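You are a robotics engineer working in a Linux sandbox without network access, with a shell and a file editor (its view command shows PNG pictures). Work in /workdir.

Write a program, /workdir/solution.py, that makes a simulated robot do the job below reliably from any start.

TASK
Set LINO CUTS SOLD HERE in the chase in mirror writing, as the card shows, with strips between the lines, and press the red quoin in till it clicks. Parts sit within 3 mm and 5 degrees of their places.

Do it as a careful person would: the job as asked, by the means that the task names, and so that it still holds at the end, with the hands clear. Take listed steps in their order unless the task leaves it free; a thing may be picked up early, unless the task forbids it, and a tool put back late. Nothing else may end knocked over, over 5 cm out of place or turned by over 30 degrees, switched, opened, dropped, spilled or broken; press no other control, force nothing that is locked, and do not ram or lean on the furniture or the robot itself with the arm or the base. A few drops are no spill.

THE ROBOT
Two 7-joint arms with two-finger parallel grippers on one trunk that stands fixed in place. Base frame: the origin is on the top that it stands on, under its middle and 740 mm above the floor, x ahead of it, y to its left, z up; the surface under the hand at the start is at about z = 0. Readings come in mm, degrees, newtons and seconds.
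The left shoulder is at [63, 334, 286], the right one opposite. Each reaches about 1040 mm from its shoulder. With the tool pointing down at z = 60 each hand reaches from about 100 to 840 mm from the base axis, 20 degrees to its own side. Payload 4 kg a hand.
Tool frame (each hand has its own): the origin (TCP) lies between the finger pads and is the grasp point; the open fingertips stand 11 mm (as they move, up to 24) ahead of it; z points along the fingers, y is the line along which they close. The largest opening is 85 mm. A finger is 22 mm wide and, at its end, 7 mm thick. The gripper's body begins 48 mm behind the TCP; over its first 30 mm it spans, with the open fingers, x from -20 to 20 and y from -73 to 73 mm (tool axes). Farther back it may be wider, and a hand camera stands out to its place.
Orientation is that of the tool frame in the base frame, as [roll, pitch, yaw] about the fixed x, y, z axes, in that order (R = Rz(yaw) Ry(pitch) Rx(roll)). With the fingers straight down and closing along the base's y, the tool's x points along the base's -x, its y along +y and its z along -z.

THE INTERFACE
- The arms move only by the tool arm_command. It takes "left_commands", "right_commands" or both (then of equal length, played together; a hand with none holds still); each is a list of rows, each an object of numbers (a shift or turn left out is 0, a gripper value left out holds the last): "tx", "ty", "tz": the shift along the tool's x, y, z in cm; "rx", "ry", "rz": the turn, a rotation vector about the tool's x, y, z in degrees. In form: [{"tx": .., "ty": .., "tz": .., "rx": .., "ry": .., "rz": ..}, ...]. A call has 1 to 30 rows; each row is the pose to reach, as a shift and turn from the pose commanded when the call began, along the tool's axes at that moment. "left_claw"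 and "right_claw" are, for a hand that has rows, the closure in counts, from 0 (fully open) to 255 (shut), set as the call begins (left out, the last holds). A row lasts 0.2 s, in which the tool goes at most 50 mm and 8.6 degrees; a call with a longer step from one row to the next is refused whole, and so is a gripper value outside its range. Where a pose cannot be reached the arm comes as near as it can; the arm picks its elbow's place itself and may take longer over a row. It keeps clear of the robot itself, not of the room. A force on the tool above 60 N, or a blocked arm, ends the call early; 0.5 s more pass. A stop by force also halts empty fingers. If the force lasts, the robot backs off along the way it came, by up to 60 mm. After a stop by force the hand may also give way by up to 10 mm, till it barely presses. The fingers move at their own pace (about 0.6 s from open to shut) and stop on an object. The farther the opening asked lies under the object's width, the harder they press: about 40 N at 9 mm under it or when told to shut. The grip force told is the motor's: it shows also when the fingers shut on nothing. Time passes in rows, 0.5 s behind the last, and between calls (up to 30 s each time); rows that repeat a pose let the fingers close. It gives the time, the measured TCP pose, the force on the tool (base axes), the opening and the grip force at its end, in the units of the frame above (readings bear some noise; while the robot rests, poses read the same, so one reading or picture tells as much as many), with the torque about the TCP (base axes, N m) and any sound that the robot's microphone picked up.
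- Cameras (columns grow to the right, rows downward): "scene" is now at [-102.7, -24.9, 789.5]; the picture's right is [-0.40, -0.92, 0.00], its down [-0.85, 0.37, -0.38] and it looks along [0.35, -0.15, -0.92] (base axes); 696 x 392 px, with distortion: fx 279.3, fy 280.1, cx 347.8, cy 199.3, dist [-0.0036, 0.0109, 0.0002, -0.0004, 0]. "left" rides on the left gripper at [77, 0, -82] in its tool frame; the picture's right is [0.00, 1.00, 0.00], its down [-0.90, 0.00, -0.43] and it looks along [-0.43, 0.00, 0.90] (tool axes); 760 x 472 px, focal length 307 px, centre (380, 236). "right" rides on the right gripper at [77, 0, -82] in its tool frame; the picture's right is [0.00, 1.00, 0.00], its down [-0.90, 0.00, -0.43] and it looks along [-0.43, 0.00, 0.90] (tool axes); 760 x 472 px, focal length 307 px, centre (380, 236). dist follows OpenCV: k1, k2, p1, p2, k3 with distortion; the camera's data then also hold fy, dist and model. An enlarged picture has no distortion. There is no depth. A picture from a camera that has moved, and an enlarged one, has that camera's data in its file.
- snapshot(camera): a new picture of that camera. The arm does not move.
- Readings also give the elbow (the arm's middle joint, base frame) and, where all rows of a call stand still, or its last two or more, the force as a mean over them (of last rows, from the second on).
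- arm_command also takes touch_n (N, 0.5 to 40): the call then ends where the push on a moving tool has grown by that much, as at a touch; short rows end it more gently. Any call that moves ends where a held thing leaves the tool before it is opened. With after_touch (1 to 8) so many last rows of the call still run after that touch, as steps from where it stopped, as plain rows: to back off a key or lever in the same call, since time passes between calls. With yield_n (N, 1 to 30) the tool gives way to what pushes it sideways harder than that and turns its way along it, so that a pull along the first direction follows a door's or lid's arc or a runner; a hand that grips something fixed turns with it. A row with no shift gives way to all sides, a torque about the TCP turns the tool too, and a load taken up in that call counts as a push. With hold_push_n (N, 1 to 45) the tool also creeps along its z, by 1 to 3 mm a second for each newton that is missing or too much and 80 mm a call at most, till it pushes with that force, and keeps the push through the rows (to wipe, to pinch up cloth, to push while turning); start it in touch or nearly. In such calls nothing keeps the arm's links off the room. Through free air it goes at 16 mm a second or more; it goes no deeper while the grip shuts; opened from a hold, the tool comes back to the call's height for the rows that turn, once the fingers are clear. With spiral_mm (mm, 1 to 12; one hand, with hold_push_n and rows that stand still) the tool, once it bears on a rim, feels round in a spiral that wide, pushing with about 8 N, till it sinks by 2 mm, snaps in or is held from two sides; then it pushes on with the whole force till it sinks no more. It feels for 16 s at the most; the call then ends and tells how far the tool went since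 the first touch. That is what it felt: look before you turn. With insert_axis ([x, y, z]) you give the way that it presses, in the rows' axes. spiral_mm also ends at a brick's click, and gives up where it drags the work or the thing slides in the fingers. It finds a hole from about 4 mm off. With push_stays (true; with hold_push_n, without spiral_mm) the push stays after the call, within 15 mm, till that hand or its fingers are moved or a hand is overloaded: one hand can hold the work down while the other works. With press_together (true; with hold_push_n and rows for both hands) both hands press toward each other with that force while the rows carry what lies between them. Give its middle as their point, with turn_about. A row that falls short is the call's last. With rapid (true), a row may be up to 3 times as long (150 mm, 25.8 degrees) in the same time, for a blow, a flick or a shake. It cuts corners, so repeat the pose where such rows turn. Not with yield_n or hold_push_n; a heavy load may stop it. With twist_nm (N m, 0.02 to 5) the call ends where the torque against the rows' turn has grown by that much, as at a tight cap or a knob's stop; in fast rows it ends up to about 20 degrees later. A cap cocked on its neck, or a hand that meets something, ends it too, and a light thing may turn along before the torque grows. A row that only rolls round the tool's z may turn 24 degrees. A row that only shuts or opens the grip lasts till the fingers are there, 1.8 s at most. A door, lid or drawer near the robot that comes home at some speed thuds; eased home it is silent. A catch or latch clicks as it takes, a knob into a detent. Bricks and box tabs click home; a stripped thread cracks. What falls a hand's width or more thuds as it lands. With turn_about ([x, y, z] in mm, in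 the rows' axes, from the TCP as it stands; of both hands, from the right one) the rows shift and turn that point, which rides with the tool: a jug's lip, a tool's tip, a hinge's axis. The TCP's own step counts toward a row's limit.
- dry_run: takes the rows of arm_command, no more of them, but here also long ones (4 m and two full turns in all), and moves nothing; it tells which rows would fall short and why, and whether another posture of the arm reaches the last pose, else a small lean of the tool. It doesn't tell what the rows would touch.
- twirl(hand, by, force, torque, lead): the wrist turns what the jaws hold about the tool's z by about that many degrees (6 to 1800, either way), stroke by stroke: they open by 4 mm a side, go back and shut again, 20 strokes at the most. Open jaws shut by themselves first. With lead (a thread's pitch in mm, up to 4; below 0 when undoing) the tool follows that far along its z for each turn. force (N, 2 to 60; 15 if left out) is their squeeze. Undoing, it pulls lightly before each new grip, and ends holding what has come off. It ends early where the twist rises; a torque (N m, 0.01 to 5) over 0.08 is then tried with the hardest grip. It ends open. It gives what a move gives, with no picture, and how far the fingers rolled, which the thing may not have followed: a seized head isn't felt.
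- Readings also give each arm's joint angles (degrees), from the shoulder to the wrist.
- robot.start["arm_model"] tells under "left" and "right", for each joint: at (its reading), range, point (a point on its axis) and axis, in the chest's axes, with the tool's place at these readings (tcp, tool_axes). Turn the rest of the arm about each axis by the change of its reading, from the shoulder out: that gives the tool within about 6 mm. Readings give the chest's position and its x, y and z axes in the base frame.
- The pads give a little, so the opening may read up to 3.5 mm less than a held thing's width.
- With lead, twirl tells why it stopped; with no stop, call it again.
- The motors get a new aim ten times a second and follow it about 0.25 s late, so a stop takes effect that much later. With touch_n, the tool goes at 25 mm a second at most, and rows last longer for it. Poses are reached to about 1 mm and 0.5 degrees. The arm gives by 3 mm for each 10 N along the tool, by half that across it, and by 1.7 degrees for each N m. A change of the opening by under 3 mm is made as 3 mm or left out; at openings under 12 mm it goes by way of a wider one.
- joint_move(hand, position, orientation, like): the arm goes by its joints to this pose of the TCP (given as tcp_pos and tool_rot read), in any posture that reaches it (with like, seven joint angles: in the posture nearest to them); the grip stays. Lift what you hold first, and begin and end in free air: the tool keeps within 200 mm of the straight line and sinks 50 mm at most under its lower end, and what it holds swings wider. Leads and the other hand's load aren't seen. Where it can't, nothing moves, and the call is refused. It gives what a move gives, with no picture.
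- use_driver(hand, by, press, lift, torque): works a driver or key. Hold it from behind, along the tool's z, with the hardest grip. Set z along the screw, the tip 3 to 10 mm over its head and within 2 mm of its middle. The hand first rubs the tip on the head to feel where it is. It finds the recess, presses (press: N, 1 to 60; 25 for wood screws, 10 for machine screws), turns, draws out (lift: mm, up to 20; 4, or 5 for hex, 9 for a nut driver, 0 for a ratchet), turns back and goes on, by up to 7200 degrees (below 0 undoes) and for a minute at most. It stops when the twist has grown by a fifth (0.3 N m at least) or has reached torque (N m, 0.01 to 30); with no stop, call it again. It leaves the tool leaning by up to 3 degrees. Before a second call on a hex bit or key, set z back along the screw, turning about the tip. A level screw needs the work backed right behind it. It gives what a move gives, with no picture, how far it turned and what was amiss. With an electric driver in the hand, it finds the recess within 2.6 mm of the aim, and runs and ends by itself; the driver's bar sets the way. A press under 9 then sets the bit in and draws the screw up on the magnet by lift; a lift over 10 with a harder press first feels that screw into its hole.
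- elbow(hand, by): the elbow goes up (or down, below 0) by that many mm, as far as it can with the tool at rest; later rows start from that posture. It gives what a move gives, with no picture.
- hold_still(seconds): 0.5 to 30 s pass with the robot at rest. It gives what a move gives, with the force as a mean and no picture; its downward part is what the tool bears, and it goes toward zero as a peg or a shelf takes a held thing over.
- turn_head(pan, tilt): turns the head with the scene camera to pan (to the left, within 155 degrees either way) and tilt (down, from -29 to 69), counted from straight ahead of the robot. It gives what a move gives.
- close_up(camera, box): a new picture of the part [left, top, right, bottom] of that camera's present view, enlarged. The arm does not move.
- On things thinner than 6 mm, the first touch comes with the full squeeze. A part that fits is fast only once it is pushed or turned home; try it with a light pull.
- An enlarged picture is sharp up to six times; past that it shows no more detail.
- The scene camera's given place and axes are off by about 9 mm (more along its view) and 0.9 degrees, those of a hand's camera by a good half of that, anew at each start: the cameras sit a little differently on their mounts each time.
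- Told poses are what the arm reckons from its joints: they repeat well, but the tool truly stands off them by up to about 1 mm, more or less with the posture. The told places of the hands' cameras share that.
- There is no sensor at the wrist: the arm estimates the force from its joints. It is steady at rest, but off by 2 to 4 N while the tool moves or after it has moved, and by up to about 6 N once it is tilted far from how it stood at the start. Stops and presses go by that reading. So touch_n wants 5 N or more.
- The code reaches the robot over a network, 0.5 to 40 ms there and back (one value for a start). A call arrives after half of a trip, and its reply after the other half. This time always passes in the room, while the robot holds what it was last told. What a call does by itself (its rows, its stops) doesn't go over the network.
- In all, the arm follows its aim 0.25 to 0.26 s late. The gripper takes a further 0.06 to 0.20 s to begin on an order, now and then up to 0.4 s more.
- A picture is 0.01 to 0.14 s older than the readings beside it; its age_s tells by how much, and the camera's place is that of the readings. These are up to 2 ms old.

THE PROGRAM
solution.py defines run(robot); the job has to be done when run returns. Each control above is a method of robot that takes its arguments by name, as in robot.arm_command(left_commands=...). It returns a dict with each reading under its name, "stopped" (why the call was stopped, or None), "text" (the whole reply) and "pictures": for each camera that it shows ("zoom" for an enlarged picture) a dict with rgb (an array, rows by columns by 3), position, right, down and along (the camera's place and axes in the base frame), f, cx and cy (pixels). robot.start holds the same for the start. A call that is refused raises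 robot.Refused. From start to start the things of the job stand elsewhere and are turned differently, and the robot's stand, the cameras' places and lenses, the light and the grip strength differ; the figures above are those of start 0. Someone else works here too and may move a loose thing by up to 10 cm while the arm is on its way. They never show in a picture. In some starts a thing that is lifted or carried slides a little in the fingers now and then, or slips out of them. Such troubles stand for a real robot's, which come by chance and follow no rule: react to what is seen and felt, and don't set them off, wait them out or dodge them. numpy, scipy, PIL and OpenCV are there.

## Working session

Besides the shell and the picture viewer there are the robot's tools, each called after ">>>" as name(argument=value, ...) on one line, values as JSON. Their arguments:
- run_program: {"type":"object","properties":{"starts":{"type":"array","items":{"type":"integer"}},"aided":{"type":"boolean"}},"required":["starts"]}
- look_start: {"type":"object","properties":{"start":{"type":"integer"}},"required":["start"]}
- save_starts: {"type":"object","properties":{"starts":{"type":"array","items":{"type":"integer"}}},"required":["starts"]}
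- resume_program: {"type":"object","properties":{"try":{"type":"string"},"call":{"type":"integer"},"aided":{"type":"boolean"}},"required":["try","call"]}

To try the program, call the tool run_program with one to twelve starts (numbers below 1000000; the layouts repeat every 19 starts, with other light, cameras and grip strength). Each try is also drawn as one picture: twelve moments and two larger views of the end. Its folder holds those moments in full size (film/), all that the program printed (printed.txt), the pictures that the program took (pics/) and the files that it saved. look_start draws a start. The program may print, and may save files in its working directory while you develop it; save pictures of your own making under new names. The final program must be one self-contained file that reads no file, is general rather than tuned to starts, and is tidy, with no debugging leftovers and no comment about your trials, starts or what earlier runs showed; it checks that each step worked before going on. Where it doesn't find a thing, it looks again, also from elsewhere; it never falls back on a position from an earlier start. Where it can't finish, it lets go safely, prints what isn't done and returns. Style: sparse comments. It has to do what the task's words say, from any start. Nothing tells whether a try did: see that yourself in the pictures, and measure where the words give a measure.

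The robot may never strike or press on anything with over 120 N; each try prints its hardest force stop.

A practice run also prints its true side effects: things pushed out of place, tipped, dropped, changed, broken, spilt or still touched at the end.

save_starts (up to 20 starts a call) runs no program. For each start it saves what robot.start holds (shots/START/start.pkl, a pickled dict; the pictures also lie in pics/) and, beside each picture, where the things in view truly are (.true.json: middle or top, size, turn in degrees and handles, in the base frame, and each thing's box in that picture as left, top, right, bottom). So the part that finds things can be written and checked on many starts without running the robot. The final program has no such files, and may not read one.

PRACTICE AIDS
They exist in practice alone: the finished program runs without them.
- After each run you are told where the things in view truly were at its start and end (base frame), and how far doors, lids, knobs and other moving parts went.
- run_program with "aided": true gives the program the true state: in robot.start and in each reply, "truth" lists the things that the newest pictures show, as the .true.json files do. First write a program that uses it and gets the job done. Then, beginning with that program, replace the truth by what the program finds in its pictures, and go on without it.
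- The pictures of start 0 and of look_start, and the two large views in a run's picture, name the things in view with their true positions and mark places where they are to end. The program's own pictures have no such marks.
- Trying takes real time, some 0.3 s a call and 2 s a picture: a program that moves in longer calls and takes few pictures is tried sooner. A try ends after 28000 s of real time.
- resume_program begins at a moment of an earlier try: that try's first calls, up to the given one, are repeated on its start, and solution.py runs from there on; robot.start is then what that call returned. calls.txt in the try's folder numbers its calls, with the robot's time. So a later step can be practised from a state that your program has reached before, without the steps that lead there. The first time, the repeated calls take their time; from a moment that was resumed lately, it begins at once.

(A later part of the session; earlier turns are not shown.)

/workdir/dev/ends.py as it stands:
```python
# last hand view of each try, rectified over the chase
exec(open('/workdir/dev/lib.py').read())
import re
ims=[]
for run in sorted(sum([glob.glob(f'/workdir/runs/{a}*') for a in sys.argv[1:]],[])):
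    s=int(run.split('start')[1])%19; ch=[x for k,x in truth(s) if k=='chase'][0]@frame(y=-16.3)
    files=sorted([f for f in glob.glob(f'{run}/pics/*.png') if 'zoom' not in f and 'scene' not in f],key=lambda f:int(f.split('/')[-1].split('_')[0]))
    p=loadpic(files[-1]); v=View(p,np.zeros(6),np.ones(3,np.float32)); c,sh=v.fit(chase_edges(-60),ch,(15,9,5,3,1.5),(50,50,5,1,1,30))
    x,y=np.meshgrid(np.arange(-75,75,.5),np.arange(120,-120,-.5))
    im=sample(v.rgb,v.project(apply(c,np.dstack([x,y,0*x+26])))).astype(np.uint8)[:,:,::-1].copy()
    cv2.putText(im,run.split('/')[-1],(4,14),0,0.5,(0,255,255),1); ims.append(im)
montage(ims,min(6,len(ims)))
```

```bash
cd /workdir; cp -r dev/src dev/src_059; L=runs/059_start423/log.txt; n=$(grep -n "S slipped out" $L | head -1 | cut -d: -f1); sed -n "$((n-14)),\$p" $L | grep -v "\]     [lr] [0-9]*  \[\|elbow\|'left_claw': 0\|'right_claw': 0" | cut -c1-330 | head -70
```

```text
[314 573s]     l 10 {'touch_n': 8} [307.3, -313.1, 37.2] [-179.6, 0.3, -93.8] F [0.6, 0.4, -2.1] gap 0.0 q [ 64  70 -20  39  20  74  17] 
[315 576s]     l 11 {'touch_n': 25} [299.3, -312.6, 79.5] [-179.5, 0.2, -93.8] F [1.1, 0.7, -3.5] gap 0.0 q [ 64  66 -20  39  19  77  17] 
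[316 578s]   SET strip [ 0.  0. -0.] 0 
[316 578s] approach left S [240.9  69.8   0.   91.2] tool [241.  67.  37.  91.  -0.   0.] open 54
[317 580s]     l 13 {'left_claw': 94} [240.6, 67.4, 78.2] [179.7, -0.2, -88.8] F [0.6, -0.8, -1.1] gap 53.6 q [ 38  27 -22 128  20  28  14] 
[318 581s] approach -> True [241.1  69.8   0.   91.4] slant 0.0
[320 583s]     l 8 {'touch_n': 8} [241.0, 66.9, 37.0] [-179.8, -0.2, -88.3] F [1.3, 1.4, -1.9] gap 53.6 q [ 44  33 -15 130  24  20   8] 
[321 584s]     l 3 {'left_claw': 201} [240.9, 66.9, 37.0] [-179.8, -0.2, -88.3] F [1.2, 1.3, -1.6] gap 29.9 q [ 44  33 -15 130  24  20   8] 
[321 584s] place S
[322 585s]   HELD first S [-0.12  0.71  0.   -0.   -0.   -0.04] [0.89]
[325 604s] PRINT Trying again: the S slipped out of the fingers.
[325 604s] take_stock 
[325 604s] empty_hand 
[329 614s] look_around scene
[331 617s] identify_stray wood [ 186. -408.   12.]
[331 617s] identify_stray -> S [ 179.9 -416.3   11.    64. ] slant 90.0
[331 617s] look_around -> 10 E(356,-682,130) L(466,-587,79) O(448,-456,137) H(314,-427,4) R(458,-48,-166) E(203,-4,-93) strip(378,-451,95) quoin(351,-594,82) D(161,-420,42) S(180,-416,64,z11,s90) unclear []
[332 620s]     r 16 {'right_claw': 1} [308.9, -312.5, 145.7] [-180.0, -0.1, 15.0] F [-0.6, 0.1, 1.4] gap 84.7 q [  8   8   4 134  -1  38  13] 
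[333 620s]   SET strip [-0.  0.  0.] 0 
[333 620s] look_around right
[334 622s] look_around -> 10 E(356,-682,130) L(466,-587,79) O(449,-457,136) H(315,-428,3) R(458,-48,-166) E(203,-4,-93) strip(379,-451,95) quoin(352,-593,82) D(158,-427,32) S(180,-416,64,z11,s90) unclear []
[334 622s] take_stock -> done 10
[334 623s] survey S [ 184.25 -407.3    11.  ] slant 90
[335 624s]     r 4 {'right_claw': 1} [244.5, -372.9, 118.0] [-179.6, 20.9, 14.9] F [1.1, -1.3, -0.8] gap 84.7 q [  3  19   8 132   5  49  16] 
[336 625s]     r 3 {'right_claw': 1} [217.2, -398.4, 105.6] [-179.9, 29.8, 15.3] F [0.2, -0.1, -0.5] gap 84.7 q [  2  26  10 131   9  51  16] 
[338 627s]     r 3 {'right_claw': 1} [217.2, -398.5, 105.5] [-179.9, 29.8, 15.3] F [0.2, -0.2, -0.5] gap 84.7 q [  2  26  10 131   9  51  16] 
[340 628s]     r 3 {'right_claw': 1} [214.6, -393.4, 105.0] [-179.8, 29.9, 24.7] F [1.0, 0.3, 0.5] gap 84.7 q [  6  25   8 133  12  49  16] 
[341 629s]     r 3 {'right_claw': 1} [213.2, -390.6, 104.8] [179.7, 30.0, 29.8] F [1.4, 1.7, 0.5] gap 84.7 q [  9  25   7 135  15  48  16] 
[343 632s]     r 5 {'right_claw': 1} [206.8, -399.0, 105.2] [174.7, 20.6, 5.4] F [1.6, 0.1, -1.2] gap 84.7 q [  3  19  13 139  10  41   8] 
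[344 632s]     r 5 {'right_claw': 1} [199.6, -408.4, 104.9] [176.6, 13.1, -19.8] F [0.6, 0.3, 0.3] gap 84.7 q [ -6  14  19 143   0  36   6] 
[345 633s]     r 5 {'right_claw': 1} [192.3, -418.0, 105.7] [-178.5, 11.8, -45.1] F [0.1, 0.3, -1.0] gap 84.7 q [-19  13  24 144 -12  36   8] 
[346 634s]     r 5 {'right_claw': 1} [185.9, -427.7, 105.3] [-174.9, 17.0, -70.7] F [0.7, -0.6, 0.0] gap 84.7 q [-33  16  29 143 -24  41  11] 
[348 636s]     r 4 {'right_claw': 1} [179.5, -435.2, 105.3] [-175.9, 24.8, -91.0] F [0.3, -1.2, -1.9] gap 84.7 q [-41  22  35 141 -30  49  10] 
[350 637s]     r 4 {'right_claw': 1} [176.1, -439.8, 105.4] [-179.9, 30.0, -104.9] F [-0.4, -1.1, -0.2] gap 84.7 q [-55  25  24 138 -29  51   0] 
[352 642s] survey -> S [ 177.4  -412.01   13.  ] slant 180 z [ 0. -0. -1.]
[352 642s] fetch S
[357 653s] approach right S [ 177.4 -412.    23.    46. ] tool [ 166. -424.   28.   46.   32.  -31.] open 54
[358 656s]     r 4 {'right_claw': 94} [164.1, -642.8, 302.9] [-172.0, 8.0, -89.5] F [-0.2, -1.0, 0.3] gap 53.9 q [-54   9  30 100 -13  80  -2] 
[359 657s]     r 4 {'right_claw': 94} [164.8, -559.9, 213.8] [-168.6, 21.3, -104.5] F [0.4, -0.9, 2.1] gap 53.9 q [-59  12  33 120 -23  71  -2] 
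[360 658s]     r 4 {'right_claw': 94} [165.3, -475.7, 125.2] [-172.2, 36.2, -120.8] F [-1.6, -0.3, 0.8] gap 53.9 q [-71  26  32 137 -36  61  10] 
[362 659s]     r 4 {'right_claw': 94} [165.3, -423.9, 70.9] [179.7, 45.1, -133.8] F [0.2, -0.8, 0.4] gap 53.9 q [-89  42  15 143 -42  48  13] 
[364 661s] approach -> True [ 177.4 -412.    23.    46. ] slant 180.0
[366 663s]     r 8 {'touch_n': 8} [165.2, -424.5, 28.5] [179.8, 45.0, -134.3] F [-0.3, -0.5, 0.7] gap 53.9 q [-92  51  11 142 -49  41  21] 
[367 664s]     r 3 {'right_claw': 201} [165.4, -424.3, 28.6] [179.8, 45.1, -134.3] F [-0.4, -0.5, 1.1] gap 31.6 q [-92  51  11 142 -49  41  21] 
[367 664s] put_down 
[390 702s]     r 8 {'touch_n': 6} [433.9, -215.5, 41.8] [180.0, -44.8, 119.7] F [0.5, -1.8, -1.2] gap 31.3 q [-13  54  -6  98 -33  63 152] {'stopped': "stopped in row 4 (right hand): the force on the tool changed by as much as was asked; the commanded pose now lies on the row's line, as far along as the tool got"}
[391 703s]     r 3 {'right_claw': 126} [433.5, -214.3, 41.8] [180.0, -44.9, 119.7] F [0.5, -2.4, -1.3] gap 42.9 q [-13  54  -6  98 -33  63 152] 
[392 704s] put_down -> [ 430.8 -210.    11.   120. ] slant 90
[392 704s] survey S [ 425.75 -201.3    11.  ] slant 90
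[393 705s]     r 3 {'right_claw': 1} [442.0, -229.7, 92.9] [-180.0, -25.9, 119.8] F [0.6, 0.1, -0.3] gap 85.3 q [ -3  38  -2 104 -26  55 140] 
[394 706s]     r 3 {'right_claw': 1} [446.6, -238.1, 101.4] [-179.7, -15.1, 119.9] F [0.3, 0.7, -0.8] gap 84.7 q [  5  32   2 107 -19  49 131] 
[396 708s]     r 7 {'right_claw': 1} [422.1, -194.4, 110.8] [-179.8, 14.7, 119.9] F [-0.9, 1.4, 0.7] gap 84.7 q [ 49  28  23 116   7  38  86] 
[398 711s]     r 19 {'right_claw': 1} [421.6, -201.2, 110.4] [-179.1, -7.3, -3.7] F [0.6, 1.4, 0.8] gap 84.7 q [ 57  28  48 123 -36  35  12] 
[400 715s]     r 19 {'right_claw': 1} [422.1, -208.0, 110.8] [-179.9, 15.1, -120.0] F [-1.6, 0.2, 0.9] gap 84.7 q [ 42  26  44 127 -55  38 -77] 
[403 718s]     r 11 {'right_claw': 1} [428.4, -205.0, 111.2] [179.9, 7.5, -57.2] F [0.2, -0.6, 0.2] gap 85.3 q [ 19  28   8 112 -16  44 -57] 
[404 720s]     r 11 {'right_claw': 1} [434.0, -200.9, 110.9] [179.8, 15.0, 0.0] F [0.0, 0.0, -0.6] gap 85.3 q [ 12  36  -6  98  -1  60 -16] 
[405 726s] survey -> S [ 427.72 -197.21   25.  ] slant 172 z [-0.12  0.07 -0.99]
[405 726s] fetch S
[408 741s] approach right S [ 428.9 -197.9   34.9  106.5] tool [ 434. -214.   39.  -76.   47.   19.] open 54
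[409 747s]     r 5 {'right_claw': 94} [226.6, -597.2, 309.4] [-168.4, -3.0, 35.6] F [1.0, -1.7, 0.0] gap 53.9 q [-43  10  20  96  -5  86 100] 
[410 748s]     r 4 {'right_claw': 94} [284.0, -491.2, 246.6] [-160.7, -12.0, 53.2] F [1.3, 0.0, 0.1] gap 53.9 q [-36  15  12 105 -10  81 107] 
[411 749s]     r 4 {'right_claw': 94} [341.5, -385.7, 183.3] [-157.8, -25.9, 68.6] F [-0.4, -1.8, -1.7] gap 53.9 q [-31  26   2 109 -20  74 117] 
[412 749s]     r 4 {'right_claw': 94} [398.7, -279.6, 119.9] [-162.4, -41.3, 86.2] F [-0.9, -1.6, -3.3] gap 53.9 q [-26  41 -10 106 -29  66 130] 
[413 750s]     r 4 {'right_claw': 94} [434.5, -215.1, 80.8] [-171.2, -50.3, 100.2] F [0.2, -0.8, -0.6] gap 53.9 q [-23  52 -16 100 -33  63 139] 
[415 752s] approach -> True [ 428.9 -197.9   34.9  106.5] slant 172.0
[417 754s]     r 8 {'touch_n': 8} [434.8, -214.6, 38.9] [-171.2, -50.3, 100.1] F [0.0, -1.2, -0.4] gap 53.9 q [-17  56  -6 100 -40  63 148] 
[418 755s]     r 3 {'right_claw': 201} [434.8, -214.5, 39.2] [-171.4, -50.7, 100.3] F [0.2, -1.4, 1.6] gap 30.4 q [-18  56  -6 100 -40  64 148] 
[418 755s] put_down 
[428 773s]     r 7 {'touch_n': 6} [308.5, -135.3, 28.7] [-179.9, 45.0, 60.2] F [0.8, 1.2, 2.7] gap 30.4 q [57 58 16 90 -2 76 19] 
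[429 774s]     r 3 {'right_claw': 129} [308.6, -135.1, 28.4] [-179.8, 45.0, 60.2] F [1.1, 1.5, 1.0] gap 42.0 q [57 58 16 90 -2 76 19] 
```

```bash
cd /workdir; python3 dev/ends.py 059; cp pics/a.png pics/ends059.png; grep -n -B12 -A6 "finds no free way" runs/059_start398/log.txt | cut -c1-200 | grep -v "elbow" | head -30
```

```text
617-[597 942s]     l 3  [241.7, -89.8, 66.7] [-179.8, 0.0, -54.3] F [0.9, -1.9, 2.2] gap 30.0 q [ 74  38  11 103 -10  40  -3] 
618-[598 947s]     l 17 {'touch_n': 12} [245.6, -90.1, 43.6] [-179.9, 0.1, -54.3] F [-2.1, 0.8, 3.4] gap 30.0 q [ 73  40  10 103 -10  37  -3] 
619-[599 949s]     l 3 {'left_claw': 142} [245.2, -90.3, 42.9] [-179.9, 0.1, -54.3] F [0.7, -0.7, 2.4] gap 37.6 q [ 73  41  10 103 -10  37  -3] 
620-[600 950s]     l 3  [245.8, -90.2, 65.2] [-179.8, 0.1, -54.3] F [0.7, -0.7, 0.1] gap 37.6 q [ 73  38  10 103 -10  40  -3] 
621-[601 950s]   SET E [-0.68 -0.33  0.08] 0.84 
622-[601 950s] fetch R
623-[602 951s]     l 3  [245.8, -90.4, 78.3] [-179.9, 0.1, -54.2] F [1.1, -1.0, -0.9] gap 37.6 q [ 73  37  10 102  -9  42  -4] 
624-[603 953s]     l 4  [266.6, -9.6, 158.5] [-179.8, -0.4, -45.7] F [0.0, -3.3, 0.5] gap 37.6 q [ 70  22  14 109  -7  49  -6] 
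625-[604 954s]     l 4  [291.3, 82.6, 250.1] [179.9, -0.5, -36.0] F [0.4, -2.8, 1.0] gap 37.6 q [ 64   8  19 110  -3  62  -7] 
626-[605 955s]     l 4  [316.4, 174.5, 342.5] [179.9, -0.3, -26.0] F [-0.1, -1.5, 1.2] gap 37.6 q [ 56  -2  24 102   1  80  -6] 
627-[606 956s]     l 4  [331.7, 231.1, 400.6] [-180.0, -0.1, -19.9] F [1.7, -2.2, 0.6] gap 37.6 q [52 -5 29 94  2 91 -3] 
628-[607 959s] approach right R [-25.9 -89.6   0.  -46.9] tool [-34. -94.  33.  55.  11. -19.] open 40
629:[607 964s] PRINT Trying again: the right hand finds no free way.
630-[607 964s] take_stock 
631-[607 964s] empty_hand 
632-[608 969s] look_around scene
633-[610 974s] identify_stray strip [ 638. -344.   12.]
634-[610 974s] identify_stray strip [ 563. -281.   12.]
635-[610 974s] look_around -> 3 R(-26,-90,-47) E(281,116,159) quoin(596,-316,138,z11,s90) unclear [[638.0, -344.0], [563.0, -281.0]]
```

```bash
cd /workdir && ls runs | tail -15 && wc -l dev/src/*.py && diff -r dev/src dev/src_059 && echo same
```

```text
058_start404
058_start406
058_start407
059_start397
059_start398
059_start399
059_start400
059_start403
059_start414
059_start421
059_start423
059_start426
059_start445
059_start464
059_start483
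   306 dev/src/a_model.py
   485 dev/src/b_vision.py
   179 dev/src/c_room.py
   325 dev/src/d_arm.py
   159 dev/src/e_plan.py
   662 dev/src/f_job.py
  2116 total
same
```

```bash
cd /workdir && cat dev/src/f_job.py
```

```text
# ---------------------------------------------------------------- the job

class Job:
    def __init__(self, robot):
        self.robot, self.room = robot, Room()
        self.left, self.right = self.arms = [Arm(robot, side, self.room) for side in ("left", "right")]
        self.left.other, self.right.other = self.right, self.left
        self.scene, self.active = Camera(robot, "scene", self.room), self.left
        self.slots, self.unclear, self.vain, self.failed, self.restarts = layout(), [], [], [], 0
        # A picture that shows too little may also make the sums on it fail.
        self.mishaps = Trouble, robot.Refused, ValueError, cv2.error

    # -- finding things

    def see_board(self, camera, view, name):
        pose, score = find_board(view, name)
        if name == "card" and 0.2 < score < 0.75:
            pose, score = find_board(camera.enlarge(apply(pose, (0, 60, 100)), view.grain(pose[:3, 3]) / 1.2), name)
        if score > (0.58 if name == "sheet" and "card" not in self.room.boards else 0.45):
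            self.room.boards[name] = pose

    def map_room(self):
        room, view = self.room, self.scene.look()
        for name in BOARDS:
            self.see_board(self.scene, view, name)
        if room.boards:
            room.wall, room.outline = find_wall(view, room.boards), table_outline(view)
        return view

    def scan(self):
        """Turns the head until the chase and the sheet have been seen; whether they have."""
        room = self.room
        for pan, tilt in ((0, 62), (-30, 55), (30, 55), (0, 45)):
            self.robot.turn_head(pan=pan, tilt=tilt)
            view = self.map_room()
            room.chase = find_chase(view) if room.chase is None else room.chase
            if room.chase is not None and "sheet" in room.boards:
                return True
        return False

    def get_bearings(self):
        self.scan()
        if not self.room.boards:
            raise Trouble("neither the card nor the instruction sheet was found")
        for arm in self.arms:
            arm.get_clear()
            arm.at_rest = arm.bulk()
        for arm in self.arms:
            arm.park()
        if not self.scan():
            raise Trouble("the chase and the instruction sheet were not both found")
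        self.calibrate_cameras()
        self.find_card()

    def calibrate_cameras(self):
        """Finds how the cameras truly sit, with the chase as the gauge; it must not move meanwhile."""
        room = self.room
        self.find_chase_again()
        before = find_chase(self.scene.enlarge(room.chase[:3, 3], 1.6), room.chase)
        for arm in self.arms:
            arm.calibrated = room.off_wall(SHOULDER[arm.side]) > 250 and self.calibrate_hand(arm)
        if not any(arm.calibrated for arm in self.arms):
            raise Trouble("neither hand's camera gets a steady view of the chase")
        self.clear_hands()
        view = self.scene.enlarge(room.chase[:3, 3], 1.6)
        after = find_chase(view, room.chase)
        if after is not None:
            if before is not None and apart(before, after) > 6:
                raise Trouble("the chase was moved while it was measured")
            self.scene.fix = calibrate([view], [after], room.chase)[0]
            self.map_room()

    def find_card(self):
        sheet = self.room.boards["sheet"]
        for arm, x in product(self.arms[::-1], (330, 220)):
            if "card" not in self.room.boards:
                self.use(arm)
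                if arm.face(apply(sheet, (x, -20, 60)), 420, yaw_of(sheet) + 90):
                    self.see_board(arm.camera, arm.camera.look(), "card")

    def calibrate_hand(self, arm):
        """Corrects a hand's camera from views of the empty chase from all sides; whether they agree."""
        self.use(arm)
        offset = self.room.chase[:3, 3] - SHOULDER[arm.side]
        outward, views, seen = np.degrees(np.arctan2(offset[1], offset[0])), [], []
        for turn, distance in ((50, 260), (120, 190), (180, 310), (240, 190), (310, 240)):
            if arm.face(self.room.chase[:3, 3], distance, outward + turn):
                view = arm.camera.look()
                chase = find_chase(view, self.room.chase)
                if chase is not None:
                    views.append(view), seen.append(chase)
                    self.room.chase = chase
        if len(views) < 3:
            return False
        fix, chase, misfit = calibrate(views, seen)
        if misfit < 0.6:
            arm.camera.fix, self.room.chase = fix, chase
        return misfit < 0.6

    def find_chase_again(self):
        self.clear_hands()
        chase = find_chase(self.scene.look(), None, self.room.filled_to())
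        self.room.chase = self.room.chase if chase is None else chase

    def plausible(self, point):
        """Whether a point is on the table, within an arm's length, and not one that was surveyed in vain."""
        return (self.room.on_table(point, 8)
                and any(np.linalg.norm(point - shoulder) < 1090 for shoulder in SHOULDER.values())
                and all(np.linalg.norm(point - other) > 30 for other in self.vain))

    def accounted(self, name, point):
        """Whether a spot of colour belongs to a known part; a strip's fringe may pass for wood."""
        return any(part.distance(point) < (11 if colour_of(part.kind) == name else 5 if part.stands_on_table() else -99)
                   for part in self.room.loose)

    def refresh(self, view):
        """Finds anew the known parts that a view shows from near by; those that it found."""
        room = self.room
        room.loose = [part for part in room.loose if view.from_above(part.middle(), 2, 2.5)["table"].mean() < 0.6]
        near = [part for part in room.loose if view.grain(part.middle()) < 1.1 and view.shows(part.middle())[0]]
        return [part for part in near if part.sure and find_again(view, part)]

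    def identify_stray(self, view, name, point):
        """The missing part that lies at a spot, tipped over or on the chase; or None."""
        room, kinds = self.room, tuple(kind for kind in self.missing() if colour_of(kind) == name)
        if not 0 < len(kinds) < 3:
            return None
        quoin = Part("quoin", room.chase @ self.slots[-1].pose)
        if name == "quoin" and quoin.distance(point) < 11:
            return quoin if len(self.remaining()) == 1 and sits_at(view, name, quoin.pose) else None
        part = identify(view, kinds, point, BED) if on_chase(room.chase, point) else None
        if part:
            return Part(part.kind, part.pose, room.lies_level(part))
        _, share, pose, kind = lyings([view], kinds, point, room.floors(point))[0]
        return Part(kind, pose, sure=False) if share > 0.4 else None

    def survey(self, part):
        """Makes sure how a tipped or stray part lies, with views from above and from three sides."""
        point, views = part.middle(), []
        arm = self.face(point, 190)
        if arm:
            views, yaw = [arm.camera.look()], state_of(arm.aim)[3]
            views += [arm.camera.look() for turn in (0, 120, 240) if arm.face(point, 190, yaw + turn, 33)]
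        self.room.loose.remove(part)
        kinds = [kind for kind in self.missing() if colour_of(kind) == colour_of(part.kind)]
        found = views and kinds and locate(views, kinds, point)
        if found:
            self.room.loose.append(found)
        else:
            self.vain.append(point)

    def look_around(self, camera):
        """Brings the list of loose parts up to date with all that a camera shows."""
        room, view = self.room, camera.look()
        self.refresh(view)
        closes, doubtful = [], []
        for name, point in spots(view, (room.outline.min(0), room.outline.max(0)), room.chase):
            wanted = self.plausible(point) and (name != "quoin" or name in self.missing())
            if not wanted or view.grain(point) > (2 if camera.arm else 5.5) or self.accounted(name, point):
                continue
            ring = point + (35 if name == "wood" else 70) * np.array([(1, 0, 0), (-1, 0, 0), (0, 1, 0), (0, -1, 0)])
            close = next((close for close in closes if close.shows(ring).all()), None)
            if close is None:
                close = camera.enlarge(point, view.grain(point) / 0.7)
                closes.append(close)
            part = None if on_chase(room.chase, point) else identify(close, kinds_of(name), point)
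            if part and not on_chase(room.chase, part.outline(), -2).any():
                room.loose = [other for other in room.loose if apart(other.pose, part.pose) > 14] + [part]
            doubtful.append((name, point, close))
        self.unclear = []
        for name, point, close in doubtful:
            if not self.accounted(name, point):
                part = self.identify_stray(close, name, point)
                room.loose += [part] if part else []
                self.unclear += [] if part else [point]

    def balance(self):
        """For each kind, how many more parts are needed than are known."""
        counts = Counter(slot.kind for slot in self.remaining())
        counts.subtract(part.kind for part in self.room.loose)
        return counts

    def missing(self):
        return list(+self.balance())

    def surplus(self):
        """The loose parts of which there seem to be too many, so that one may have been misread."""
        return [part for part in self.room.loose if self.balance()[part.kind] < 0]

    def face(self, point, distance):
        """The arm that has brought its camera over a point, or None."""
        for arm in sorted(self.arms, key=lambda arm: abs(np.linalg.norm(point - SHOULDER[arm.side]) - 500)
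                          + 400 * (not arm.calibrated) + 80 * (arm is not self.active)):
            self.use(arm)
            if arm.face(point, distance):
                return arm
        return None

    def hiding_places(self):
        """Places on the table that the scene camera does not see, those near the chase first."""
        bare, points = table_map(self.scene.look())
        hidden = points[::8, ::8][cv2.blur(bare.astype(np.float32), (9, 9))[::8, ::8] < 0.3]
        hidden = [point for point in hidden if self.plausible(point) and self.room.off_wall(point) > 150]
        return sorted(hidden, key=lambda point: np.linalg.norm(point - self.room.chase[:3, 3]))

    def search(self):
        """Looks for the missing parts, first with the scene camera and then with the hands."""
        self.clear_hands()
        self.look_around(self.scene)
        places, visited = self.unclear + self.hiding_places() if self.missing() else [], []
        while self.missing():
            left = [point for point in [part.middle() for part in self.surplus()] + places
                    if all(np.linalg.norm(point - other) > 110 for other in visited)]
            if not left:
                return self.start_over(f"no {self.missing()[0]} was found")
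            visited.append(left[0])
            arm = self.face(left[0], 260)
            if arm:
                doubted = [part for part in self.surplus() if part.distance(left[0]) < 110]
                self.room.loose = [part for part in self.room.loose if part not in doubted]
                self.look_around(arm.camera)

    def start_over(self, reason):
        """Forgets all that is known of the loose parts, unless that has not helped before."""
        self.restarts += 1
        if self.restarts > 2:
            raise Lost(reason)
        self.room.loose, self.vain, self.room.doubt = [], [], DOUBT

    # -- handling parts

    def use(self, arm):
        arm.other.park()
        self.active = arm

    def clear_hands(self):
        self.active.park()
        self.active.other.park()

    def slot_plans(self, part, slot, shift=(0, 0, 0)):
        """(cost, arm, grip, flip) for each way to hold a part in its slot, leaning only if the slot needs it."""
        place, plans = frame(*shift) @ self.room.chase @ frame(slot.x, slot.y - slot.setback, BED), []
        for lean in (0, 6, 12, 18):
            flips, grips = zip(*setting_grips(part, lean))
            goals = [place @ frame(yaw=flip) for flip in flips]
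            for arm in (arm for arm in self.arms if arm.calibrated):
                costs = strain(arm, grips, goals, self.room.chase, 6) + 12 * (arm is not self.active)
                plans += [(cost + grip.cost + self.penalty(arm, grip, goal), arm, grip, flip)
                          for cost, grip, flip, goal in zip(costs, grips, flips, goals) if np.isfinite(cost)]
            if plans:
                break
        return plans

    def in_reach(self, slot, shift=(0, 0, 0)):
        return bool(self.slot_plans(Part(slot.kind, frame()), slot, shift))

    def setting_plans(self, part, slot):
        """Those of the slot's plans with which the part can be taken from where it lies."""
        plans, ready = [], part.sure and self.room.lies_level(part)
        for arm, group in groupby(self.slot_plans(part, slot) if ready else [], lambda plan: plan[1]):
            costs, _, grips, flips = zip(*group)
            costs += strain(arm, grips, [part.pose] * len(grips), part)
            plans += [(cost + self.penalty(arm, grip, part.pose), arm, grip, flip)
                      for cost, grip, flip in zip(costs, grips, flips) if np.isfinite(cost)]
        return plans

    def fetching_plans(self, part, turns):
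        """(cost, arm, grip, stance) for each way to take a part and lay it down so that it needs so many more turns."""
        keen, plans = self.room.doubt < DOUBT, []
        grips = turning_grips(part, keen) if part.turns_needed() else fetching_grips(part)
        for arm in self.arms:
            for cost, grip in zip(strain(arm, grips, [part.pose] * len(grips), part), grips):
                if np.isfinite(cost):
                    cost += grip.cost + self.penalty(arm, grip, part.pose) + 150 * (not arm.calibrated)
                    plans += [(cost + slant(lying.pose @ grip.pose @ DOWN) / 2, arm, grip, lying.pose)
                              for lying in landings(grip) if lying.turns_needed() == turns]
        return plans

    def penalty(self, arm, grip, pose):
        """Ways to hold a part at a pose that are like those that have failed there are tried last."""
        tool = pose @ grip.pose
        return sum(60 for side, failed in self.failed if side == arm.side and apart(failed, tool) < 15
                   and np.linalg.norm(untwist(relative(failed, tool))[3:]) < 15)

    def free_places(self, kind):
        """Bare places on the table with room for such a part, those near the chase first."""
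        bare, points = table_map(self.scene.look())
        room, needed = cv2.distanceTransform(bare, cv2.DIST_L2, 5)[::5, ::5] * 5, 50 if kind in WIDTH else 75
        places = [point for point in points[::5, ::5][room > needed]
                  if all(part.distance(point) > needed for part in self.room.loose)]
        return sorted(places, key=lambda point: np.linalg.norm(point - self.room.chase[:3, 3]))[:200:2]
< truncated lines 294-355 >
...ch_n=25)
            arm.park()
        return bool(plan)

    def shift_chase(self):
        """Slides the chase to where the hands reach all the places that are left in it; whether there is a way."""
        room, slots = self.room, self.remaining()
        shifts = (shift for shift in room.chase_shifts() if all(self.in_reach(slot, shift) for slot in slots))
        plan = self.prepare_slide(room.chase @ rim_tools(room.filled_to()), shifts, 24, room.chase)
        if plan:
            arm, (tool, shift) = self.active, plan
            if arm.follow(arm.line([tool], 3), touch_n=8):
                raise Trouble("the fingers met something on their way down to the chase")
            arm.grip(0)
            arm.follow(arm.line([frame(*shift) @ tool], 3), touch_n=25)
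            arm.let_go(24 - arm.gap)
            room.chase = frame(*(arm.tool - tool)[:2, 3]) @ room.chase
            self.take_stock()
        return bool(plan)

    def make_room(self, slot):
        """For a slot that no hand reaches: goes nearer to what stands around, or shifts the chase."""
        room = self.room
        if room.doubt < DOUBT and self.shift_chase():
            room.doubt = DOUBT
        elif room.doubt > 1:
            room.doubt -= 4.5
        else:
            raise Lost(f"no hand reaches the place of the {slot.kind}")

    def bring_near(self, parts):
        """Fetches one of the parts; if all are hemmed in, shifts a neighbour, goes nearer to the boards or drags it."""
        room = self.room
        for part in parts:
            if not part.sure:
                return self.survey(part)
        if self.fetch(parts):
            return
        neighbours = [other for other in room.loose if other.sure and other not in parts
                      and any(apart(other.pose, part.pose) < 90 for part in parts)]
        if any(self.fetch([other]) for other in neighbours):
            return
        if room.doubt > 0:
            room.doubt -= 4.5
        elif any(self.drag(part) for part in parts if not on_chase(room.chase, part.middle())):
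            room.doubt = DOUBT
        else:
            self.start_over(f"no hand can get at the {parts[0].kind}")

    def approach(self, arm, grip):
        """Brings the open hand over a part and looks; whether the grip can be made as planned."""
        part, planned = grip.part, grip.part.pose
        self.use(arm)
        self.failed.append((arm.side, planned @ grip.pose))
        arm.travel(grip.tools(planned)[-1], grip.opening)
        view = arm.camera.look()
        found = part in self.refresh(view)
        hidden = part in self.room.loose and part.stands_on_table() and not view.unscreened(part.outline()).all()
        if not found and not hidden:
            self.room.loose = [other for other in self.room.loose if other is not part]
            self.look_around(arm.camera)
            return False
        self.failed.pop()
        shift, turn = np.linalg.norm(untwist(relative(planned, part.pose)).reshape(2, 3), axis=1)
        if shift > 20 or turn > 10:
            return False
        return min(gap.min() for gap in arm.room_at(grip.tools(part.pose), hand_shape(grip.opening), part)) > -1

    def pick(self, arm, grip):
        part = grip.part
        low, _, high = grip.tools(part.pose)
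        self.failed.append((arm.side, low))
        self.room.loose.remove(part)
        stopped = arm.glide(arm.line([frame(z=-HOVER / 3) @ high], 12)) or arm.follow(arm.line([low], 4.5), touch_n=8)
        if stopped:
            raise Trouble(f"the fingers met something on their way down to the {part.kind}")
        arm.grip(max(grip.width - 12, 0))
        if not -5 < arm.gap - grip.width < 8:
            arm.let_go(grip.opening - arm.gap)
            raise Trouble(f"the fingers did not close squarely on the {part.kind}")
        arm.held, arm.seen = Part(part.kind, relative(arm.tool, part.pose)), None
        self.failed.pop()

    def put_down(self, arm, places):
        held = arm.held
        arm.rise(HOVER)
        goals = [frame(z=HOVER) @ pose @ np.linalg.inv(held.pose) for _, pose in places]
        if not places or not arm.travel_to_best(goals, [cost for cost, _ in places]):
            raise Trouble(f"there is no way to put the {held.kind} down")
        low = frame(z=-HOVER) @ arm.aim
        arm.follow(arm.line([frame(z=12) @ low], 10))
        arm.follow(arm.line([low], 2), touch_n=6)
        reached = min((pose for _, pose in places), key=lambda pose: abs(pose - low @ held.pose).sum())
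        self.room.loose.append(settled(held.kind, reached))
        arm.let_go(12)
        if abs(arm.aim[2, 1]) > 0.5:
            # One finger is under the part and would lift it again.
            arm.follow(arm.line([arm.aim @ frame(z=-14)], 3))
        arm.rise()

    def see_chase(self, view, slot):
        """Finds the chase anew, most truly at the slot; a fit that lets it tilt counts only if it is far better."""
        edges = chase_edges(self.room.filled_to())
        roughs = view.fit(edges, self.room.chase, (6, 3)), view.fit(edges, self.room.chase, (6, 4, 3), TILTING)
        level, tilted = (view.fit(edges, rough, (2, 1.2), (5, 5, 0.3, 0.3, 0.3, 3)) for rough, _ in roughs)
        chase, share = tilted if tilted[1] > level[1] + 0.15 else level
        ends, _, _, visible = view.edge_points(edges[edges[:, 3] != 0], chase, 1.2)
        if share < 0.42 or len(ends) < 0.6 * visible.sum():
            raise Trouble("the chase is not where it was")
        self.room.chase = frame(*apply(chase, (slot.x, slot.y, RIM))[:2], 0, yaw_of(chase)) @ frame(-slot.x, -slot.y)
        return self.room.chase

    def place(self, arm, slot, flip):
        def tool(pose):
            return self.room.chase @ pose @ frame(yaw=flip) @ np.linalg.inv(arm.held.pose)

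        arm.see_held()
        arm.rise(HOVER)
        arm.travel(tool(frame(slot.x - 3, slot.y - slot.setback - 3, HOVER)))
        self.failed.append((arm.side, arm.aim))
        self.see_chase(arm.camera.look(), slot)
        arm.see_held()
        first, *tools = [tool(pose) for pose in slot.way_in()]
        arm.follow(arm.line([first], 8))
        for force in (12, 18, 24):
            stopped = arm.follow(arm.line(tools, 2.5), touch_n=force)
            now, goal = (apply(pose, arm.held.pose[:3, 3]) for pose in (arm.tool, tools[-1]))
            if now[2] < BED + 2.3 or slot.kind != "strip" and (not stopped or now[2] < BED + 5):
                self.failed.pop()
                arm.let_go(8)
                return arm.rise(HOVER)
            if now[2] > RIM - 1.2:
                break
            # It has entered but rubs, and the hand has given way; or a strip's free end has caught on the rim.
            shift = now - goal + 2 * (slot.kind == "strip") * self.room.chase[:3, 0]
            tools = [frame(*shift) @ tools[-1], frame(*shift[:2]) @ tools[-1]]
        raise Trouble(f"the {slot.kind} met something on its way in")

    def push_strip(self, arm, slot, setback):
        """Slides the strip up to the line with the thin ends of the shut fingers, and draws them well back."""
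        def tips(back, z=BED + 7):
            return arm.tips_at(apply(self.room.chase, (0, slot.y - 15 - back, z)))

        arm.follow(arm.line([tips(setback + 7, 34)], 6), 0)
        stopped = arm.follow(arm.line([tips(setback + 7), tips(6)], 4), touch_n=10)
        if not stopped:
            arm.follow(arm.line([tips(-2)], 1), touch_n=8)
        away = frame(*-9 * self.room.chase[:3, 1]) @ arm.aim
        arm.follow(arm.line([away], 4) + [away] + arm.line([frame(z=HOVER) @ away], 10, away), touch_n=25)

    def press_quoin(self, arm, slot):
        """Presses on the quoin's knob with the shut fingers, harder each time, until it clicks and stays in."""
        top = arm.tips_at(apply(self.room.chase @ slot.pose, (0, 0, KNOB[2])))
        for _ in range(3):
            arm.follow(arm.line([frame(z=16) @ top], 6) + [frame(z=16) @ top] * 3, 0)
            arm.follow(arm.line([top], 1.5), touch_n=6)
            for force in (18, 27, 36, 45, 45):
                arm.follow([arm.aim] * 12, hold_push_n=force, insert_axis=(-arm.aim[2, :3]).tolist())
                if self.room.locked:
                    break
            # The arm has given under the push, which is eased off slowly.
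            arm.follow(arm.line([frame(z=force / 2 + 3) @ arm.aim], force / 30))
            arm.rise()
            if self.room.locked:
                return
        raise Trouble("the quoin does not click in")

    def misplaced(self, arm, slots):
        """The slots whose part is not seen in place, neither from here nor from two other sides."""
        for turn in (None, 60, -120):
            middle = apply(self.room.chase, np.mean([slot.pose[:3, 3] for slot in slots], axis=0))
            if turn is None or arm.face(middle, 210, state_of(arm.aim)[3] + turn):
                view = arm.camera.look()
                slots = [slot for slot in slots if not sits_at(view, slot.kind, self.see_chase(view, slot) @ slot.pose)]
            if not slots:
                break
        return slots

    def finish(self, arm, slot, setback):
        """Pushes a strip or the quoin home, and checks that the part sits in its place."""
        if slot.kind == "quoin":
            self.press_quoin(arm, slot)
        for _ in range(3 if slot.kind == "strip" else 1):
            over = arm.aim
            if slot.kind == "strip":
                self.push_strip(arm, slot, setback)
            if not self.misplaced(arm, [slot]):
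                return self.room.done.append(slot)
            arm.travel(frame(z=15) @ over)
        raise Trouble(f"the {slot.kind} does not sit in its place")

    def lies_ready(self, part, slot):
        """Whether a part lies in its place, or in the chase so that it only has to be pushed home."""
        place = relative(self.room.chase @ slot.pose, part.pose)
        (x, y, z), turn = place[:3, 3], abs(yaw_of(place))
        turn = min(turn, 180 - turn) if slot.kind in SYMMETRIC else turn
        leeway, most_turn = (2.5, 4.5) if slot.kind in WIDTH else (4.5, 11)
        behind = slot.y + INNER[1] - 32 if slot.kind == "strip" else leeway
        return (part.kind == slot.kind and max(turn, slant(place)) < most_turn
                and abs(x) < leeway and -behind < y < leeway and z < leeway + 1.5)

    def finish_in_place(self, part, slot):
        room = self.room
        _, arm, grip, flip = min(self.slot_plans(part, slot), key=lambda plan: plan[0])
        setback = max(slot.y - relative(room.chase, part.pose)[1, 3], 0)
        self.use(arm)
        arm.travel(room.chase @ frame(slot.x, slot.y - setback, HOVER, flip) @ grip.pose)
        self.see_chase(arm.camera.look(), slot)
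        room.loose.remove(part)
        self.finish(arm, slot, setback)

    def advance(self, slot):
        """Sets the slot's part, or else takes a step toward it."""
        if self.missing():
            return self.search()
        if not self.in_reach(slot):
            return self.make_room(slot)
        parts = self.room.strays()[:1] or [part for part in self.room.loose if part.kind == slot.kind]
        plans = [plan for part in parts if part.kind == slot.kind for plan in self.setting_plans(part, slot)]
        if self.lies_ready(parts[0], slot) and not (plans and slot.kind in WIDTH):
            return self.finish_in_place(parts[0], slot)
        if not plans:
            return self.bring_near(parts)
        _, arm, grip, flip = min(plans, key=lambda plan: plan[0])
        if self.approach(arm, grip):
            self.pick(arm, grip)
            self.place(arm, slot, flip)
            self.finish(arm, slot, slot.setback)

    def empty_hand(self):
        arm = self.active
        if arm.held:
            arm.rise(HOVER)
            now = Part(arm.held.kind, arm.tool @ arm.held.pose)
            grip = Grip(now, frame(), arm.width, 7, 0)
            grip.pose, places = np.linalg.inv(arm.held.pose), self.free_places(now.kind)
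            options = [self.resting_places(arm, grip, lying.pose, places) for lying in landings(grip)]
            self.put_down(arm, sum(options, []))
        arm.rise()

    def take_stock(self):
        """After a mishap: empties the hand, and finds the chase, what is set in it and the loose parts anew."""
        room = self.room
        self.empty_hand()
        self.find_chase_again()
        self.look_around(self.scene)
        arm = self.face(room.chase[:3, 3], 240)
        if arm and arm.calibrated:
            latest = [slot for slot in room.done if slot.y < room.filled_to() + 20]
            wrong = self.misplaced(arm, latest) if latest else []
            room.done = [slot for slot in room.done if slot not in wrong]
            room.loose = [part for part in room.loose if part not in room.strays()]
            self.look_around(arm.camera)

    def inspect(self):
        """Looks the locked forme over and takes the hands away."""
        room = self.room
        arm = self.face(room.chase[:3, 3], 240) or self.active
        wrong = self.misplaced(arm, [slot for slot in self.slots if slot.kind != "strip"])
        self.clear_hands()
        if not room.locked:
            room.done.remove(self.slots[-1])
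            raise Trouble("the quoin has come loose")
        if wrong:
            room.done = [slot for slot in room.done if slot not in wrong]
            raise Lost("not every part is in its place")

    def remaining(self):
        return [slot for slot in self.slots if slot not in self.room.done]

    def work(self):
        tries, ready, shaken = Counter(), False, False
        while True:
            slot = next(iter(self.remaining()), None)
            tries[slot] += 1 if ready else 6
            if tries[slot] > 30:
                raise Lost("too many tries have failed")
            try:
                if not ready:
                    self.get_bearings()
                    tries.clear()
                elif shaken:
                    self.take_stock()
                elif slot:
                    self.room.doubt = DOUBT if tries[slot] == 1 else self.room.doubt
                    self.advance(slot)
                else:
                    return self.inspect()
                ready, shaken = True, False
            except self.mishaps as trouble:
                print(f"Trying again: {trouble}.")
                shaken = True

    def give_up(self):
        for step in (self.empty_hand, self.active.lay_down, self.clear_hands):
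            with suppress(Lost, *self.mishaps):
                if self.room.wall is not None:
                    step()


def run(robot):
    job = Job(robot)
    try:
        job.work()
        print("Done: the lines are set and the quoin has clicked in.")
    except Lost as reason:
        job.give_up()
        print(f"Not done: {reason}. Not in place: {', '.join(slot.kind for slot in job.remaining()) or 'nothing'}.")
```

```bash
cd /workdir && sed -n 290,358p dev/src/f_job.py
```

```text
        room, needed = cv2.distanceTransform(bare, cv2.DIST_L2, 5)[::5, ::5] * 5, 50 if kind in WIDTH else 75
        places = [point for point in points[::5, ::5][room > needed]
                  if all(part.distance(point) > needed for part in self.room.loose)]
        return sorted(places, key=lambda point: np.linalg.norm(point - self.room.chase[:3, 3]))[:200:2]

    def prospects(self, part):
        """How hard it is to take the next step with a part that lies so."""
        slot = next((slot for slot in self.remaining() if slot.kind == part.kind), None)
        if part.turns_needed():
            plans = self.fetching_plans(part, part.turns_needed() - 1)
        else:
            plans = self.setting_plans(part, slot) if slot else [[0]]
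        return min((plan[0] for plan in plans), default=np.inf)

    def resting_places(self, arm, grip, lying, places):
        """(cost, pose) for some poses on the table to which this grip can bring its part."""
        poses = [frame(*place, yaw) @ lying for place in places for yaw in range(0, 360, 30)]
        costs = strain(arm, [grip] * len(poses), poses, grip.part) + np.arange(len(poses)) // 12
        found = []
        for index in [index for index in np.argsort(costs) if np.isfinite(costs[index])][:120:2]:
            onward = min(self.prospects(settled(grip.part.kind, poses[index])), NO_WAY)
            found.append((costs[index] + onward, poses[index]))
            if sum(cost < NO_WAY for cost, _ in found) > 7:
                break
        return found

    def fetch(self, parts):
        """Stands one of the parts up, or shifts it to where an arm can go on with it; whether there is a way."""
        self.clear_hands()
        places = self.free_places(parts[0].kind)
        for turns in range(3):
            plans = [plan for part in parts for plan in self.fetching_plans(part, turns)]
            for _, arm, grip, lying in sorted(plans, key=lambda plan: plan[0])[:12]:
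                found = [(cost, pose) for cost, pose in self.resting_places(arm, grip, lying, places) if cost < NO_WAY]
                if found:
                    if self.approach(arm, grip):
                        self.pick(arm, grip)
                        self.put_down(arm, found)
                    return True
        return False

    def prepare_slide(self, tools, shifts, opening, beside, spare=0):
        """Brings a hand over one of the tool poses, from which it can make one of the shifts: (pose, shift) or None."""
        arms, up = sorted(self.arms, key=lambda arm: apart(tools[0], frame(*SHOULDER[arm.side]))), frame(z=HOVER / 2)
        for shift in shifts:
            stops = up, frame(), frame(*shift / 2), frame(*shift), frame(*shift[:2], HOVER)
            for arm in arms:
                gaps = np.min([arm.room_at(stop @ tools, hand_shape(opening), beside) for stop in stops], (0, 1))
                if gaps.max() > spare:
                    tool = tools[np.minimum(gaps, 12).argmax()]
                    self.use(arm)
                    arm.grip(opening)
                    arm.travel(up @ tool)
                    return tool, shift
        return None

    def drag(self, part):
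        """Draws a part out of a tight place with the shut fingertips on its top; whether there is a way."""
        tools, shifts = dragging_tools(part), self.room.ways_out(part)
        plan = next(filter(None, (self.prepare_slide(tools, shifts, 0, part, spare) for spare in (9, 6, 3, 0))), None)
        if plan:
            arm, (tool, shift) = self.active, plan
            self.room.loose.remove(part)
            if arm.follow(arm.line([frame(z=-11) @ tool], 2), touch_n=6):
                pressed = frame(z=-2) @ arm.aim
                arm.follow(arm.line([pressed, frame(*shift) @ pressed], 3), touch_n=25)
            arm.park()
        return bool(plan)
```

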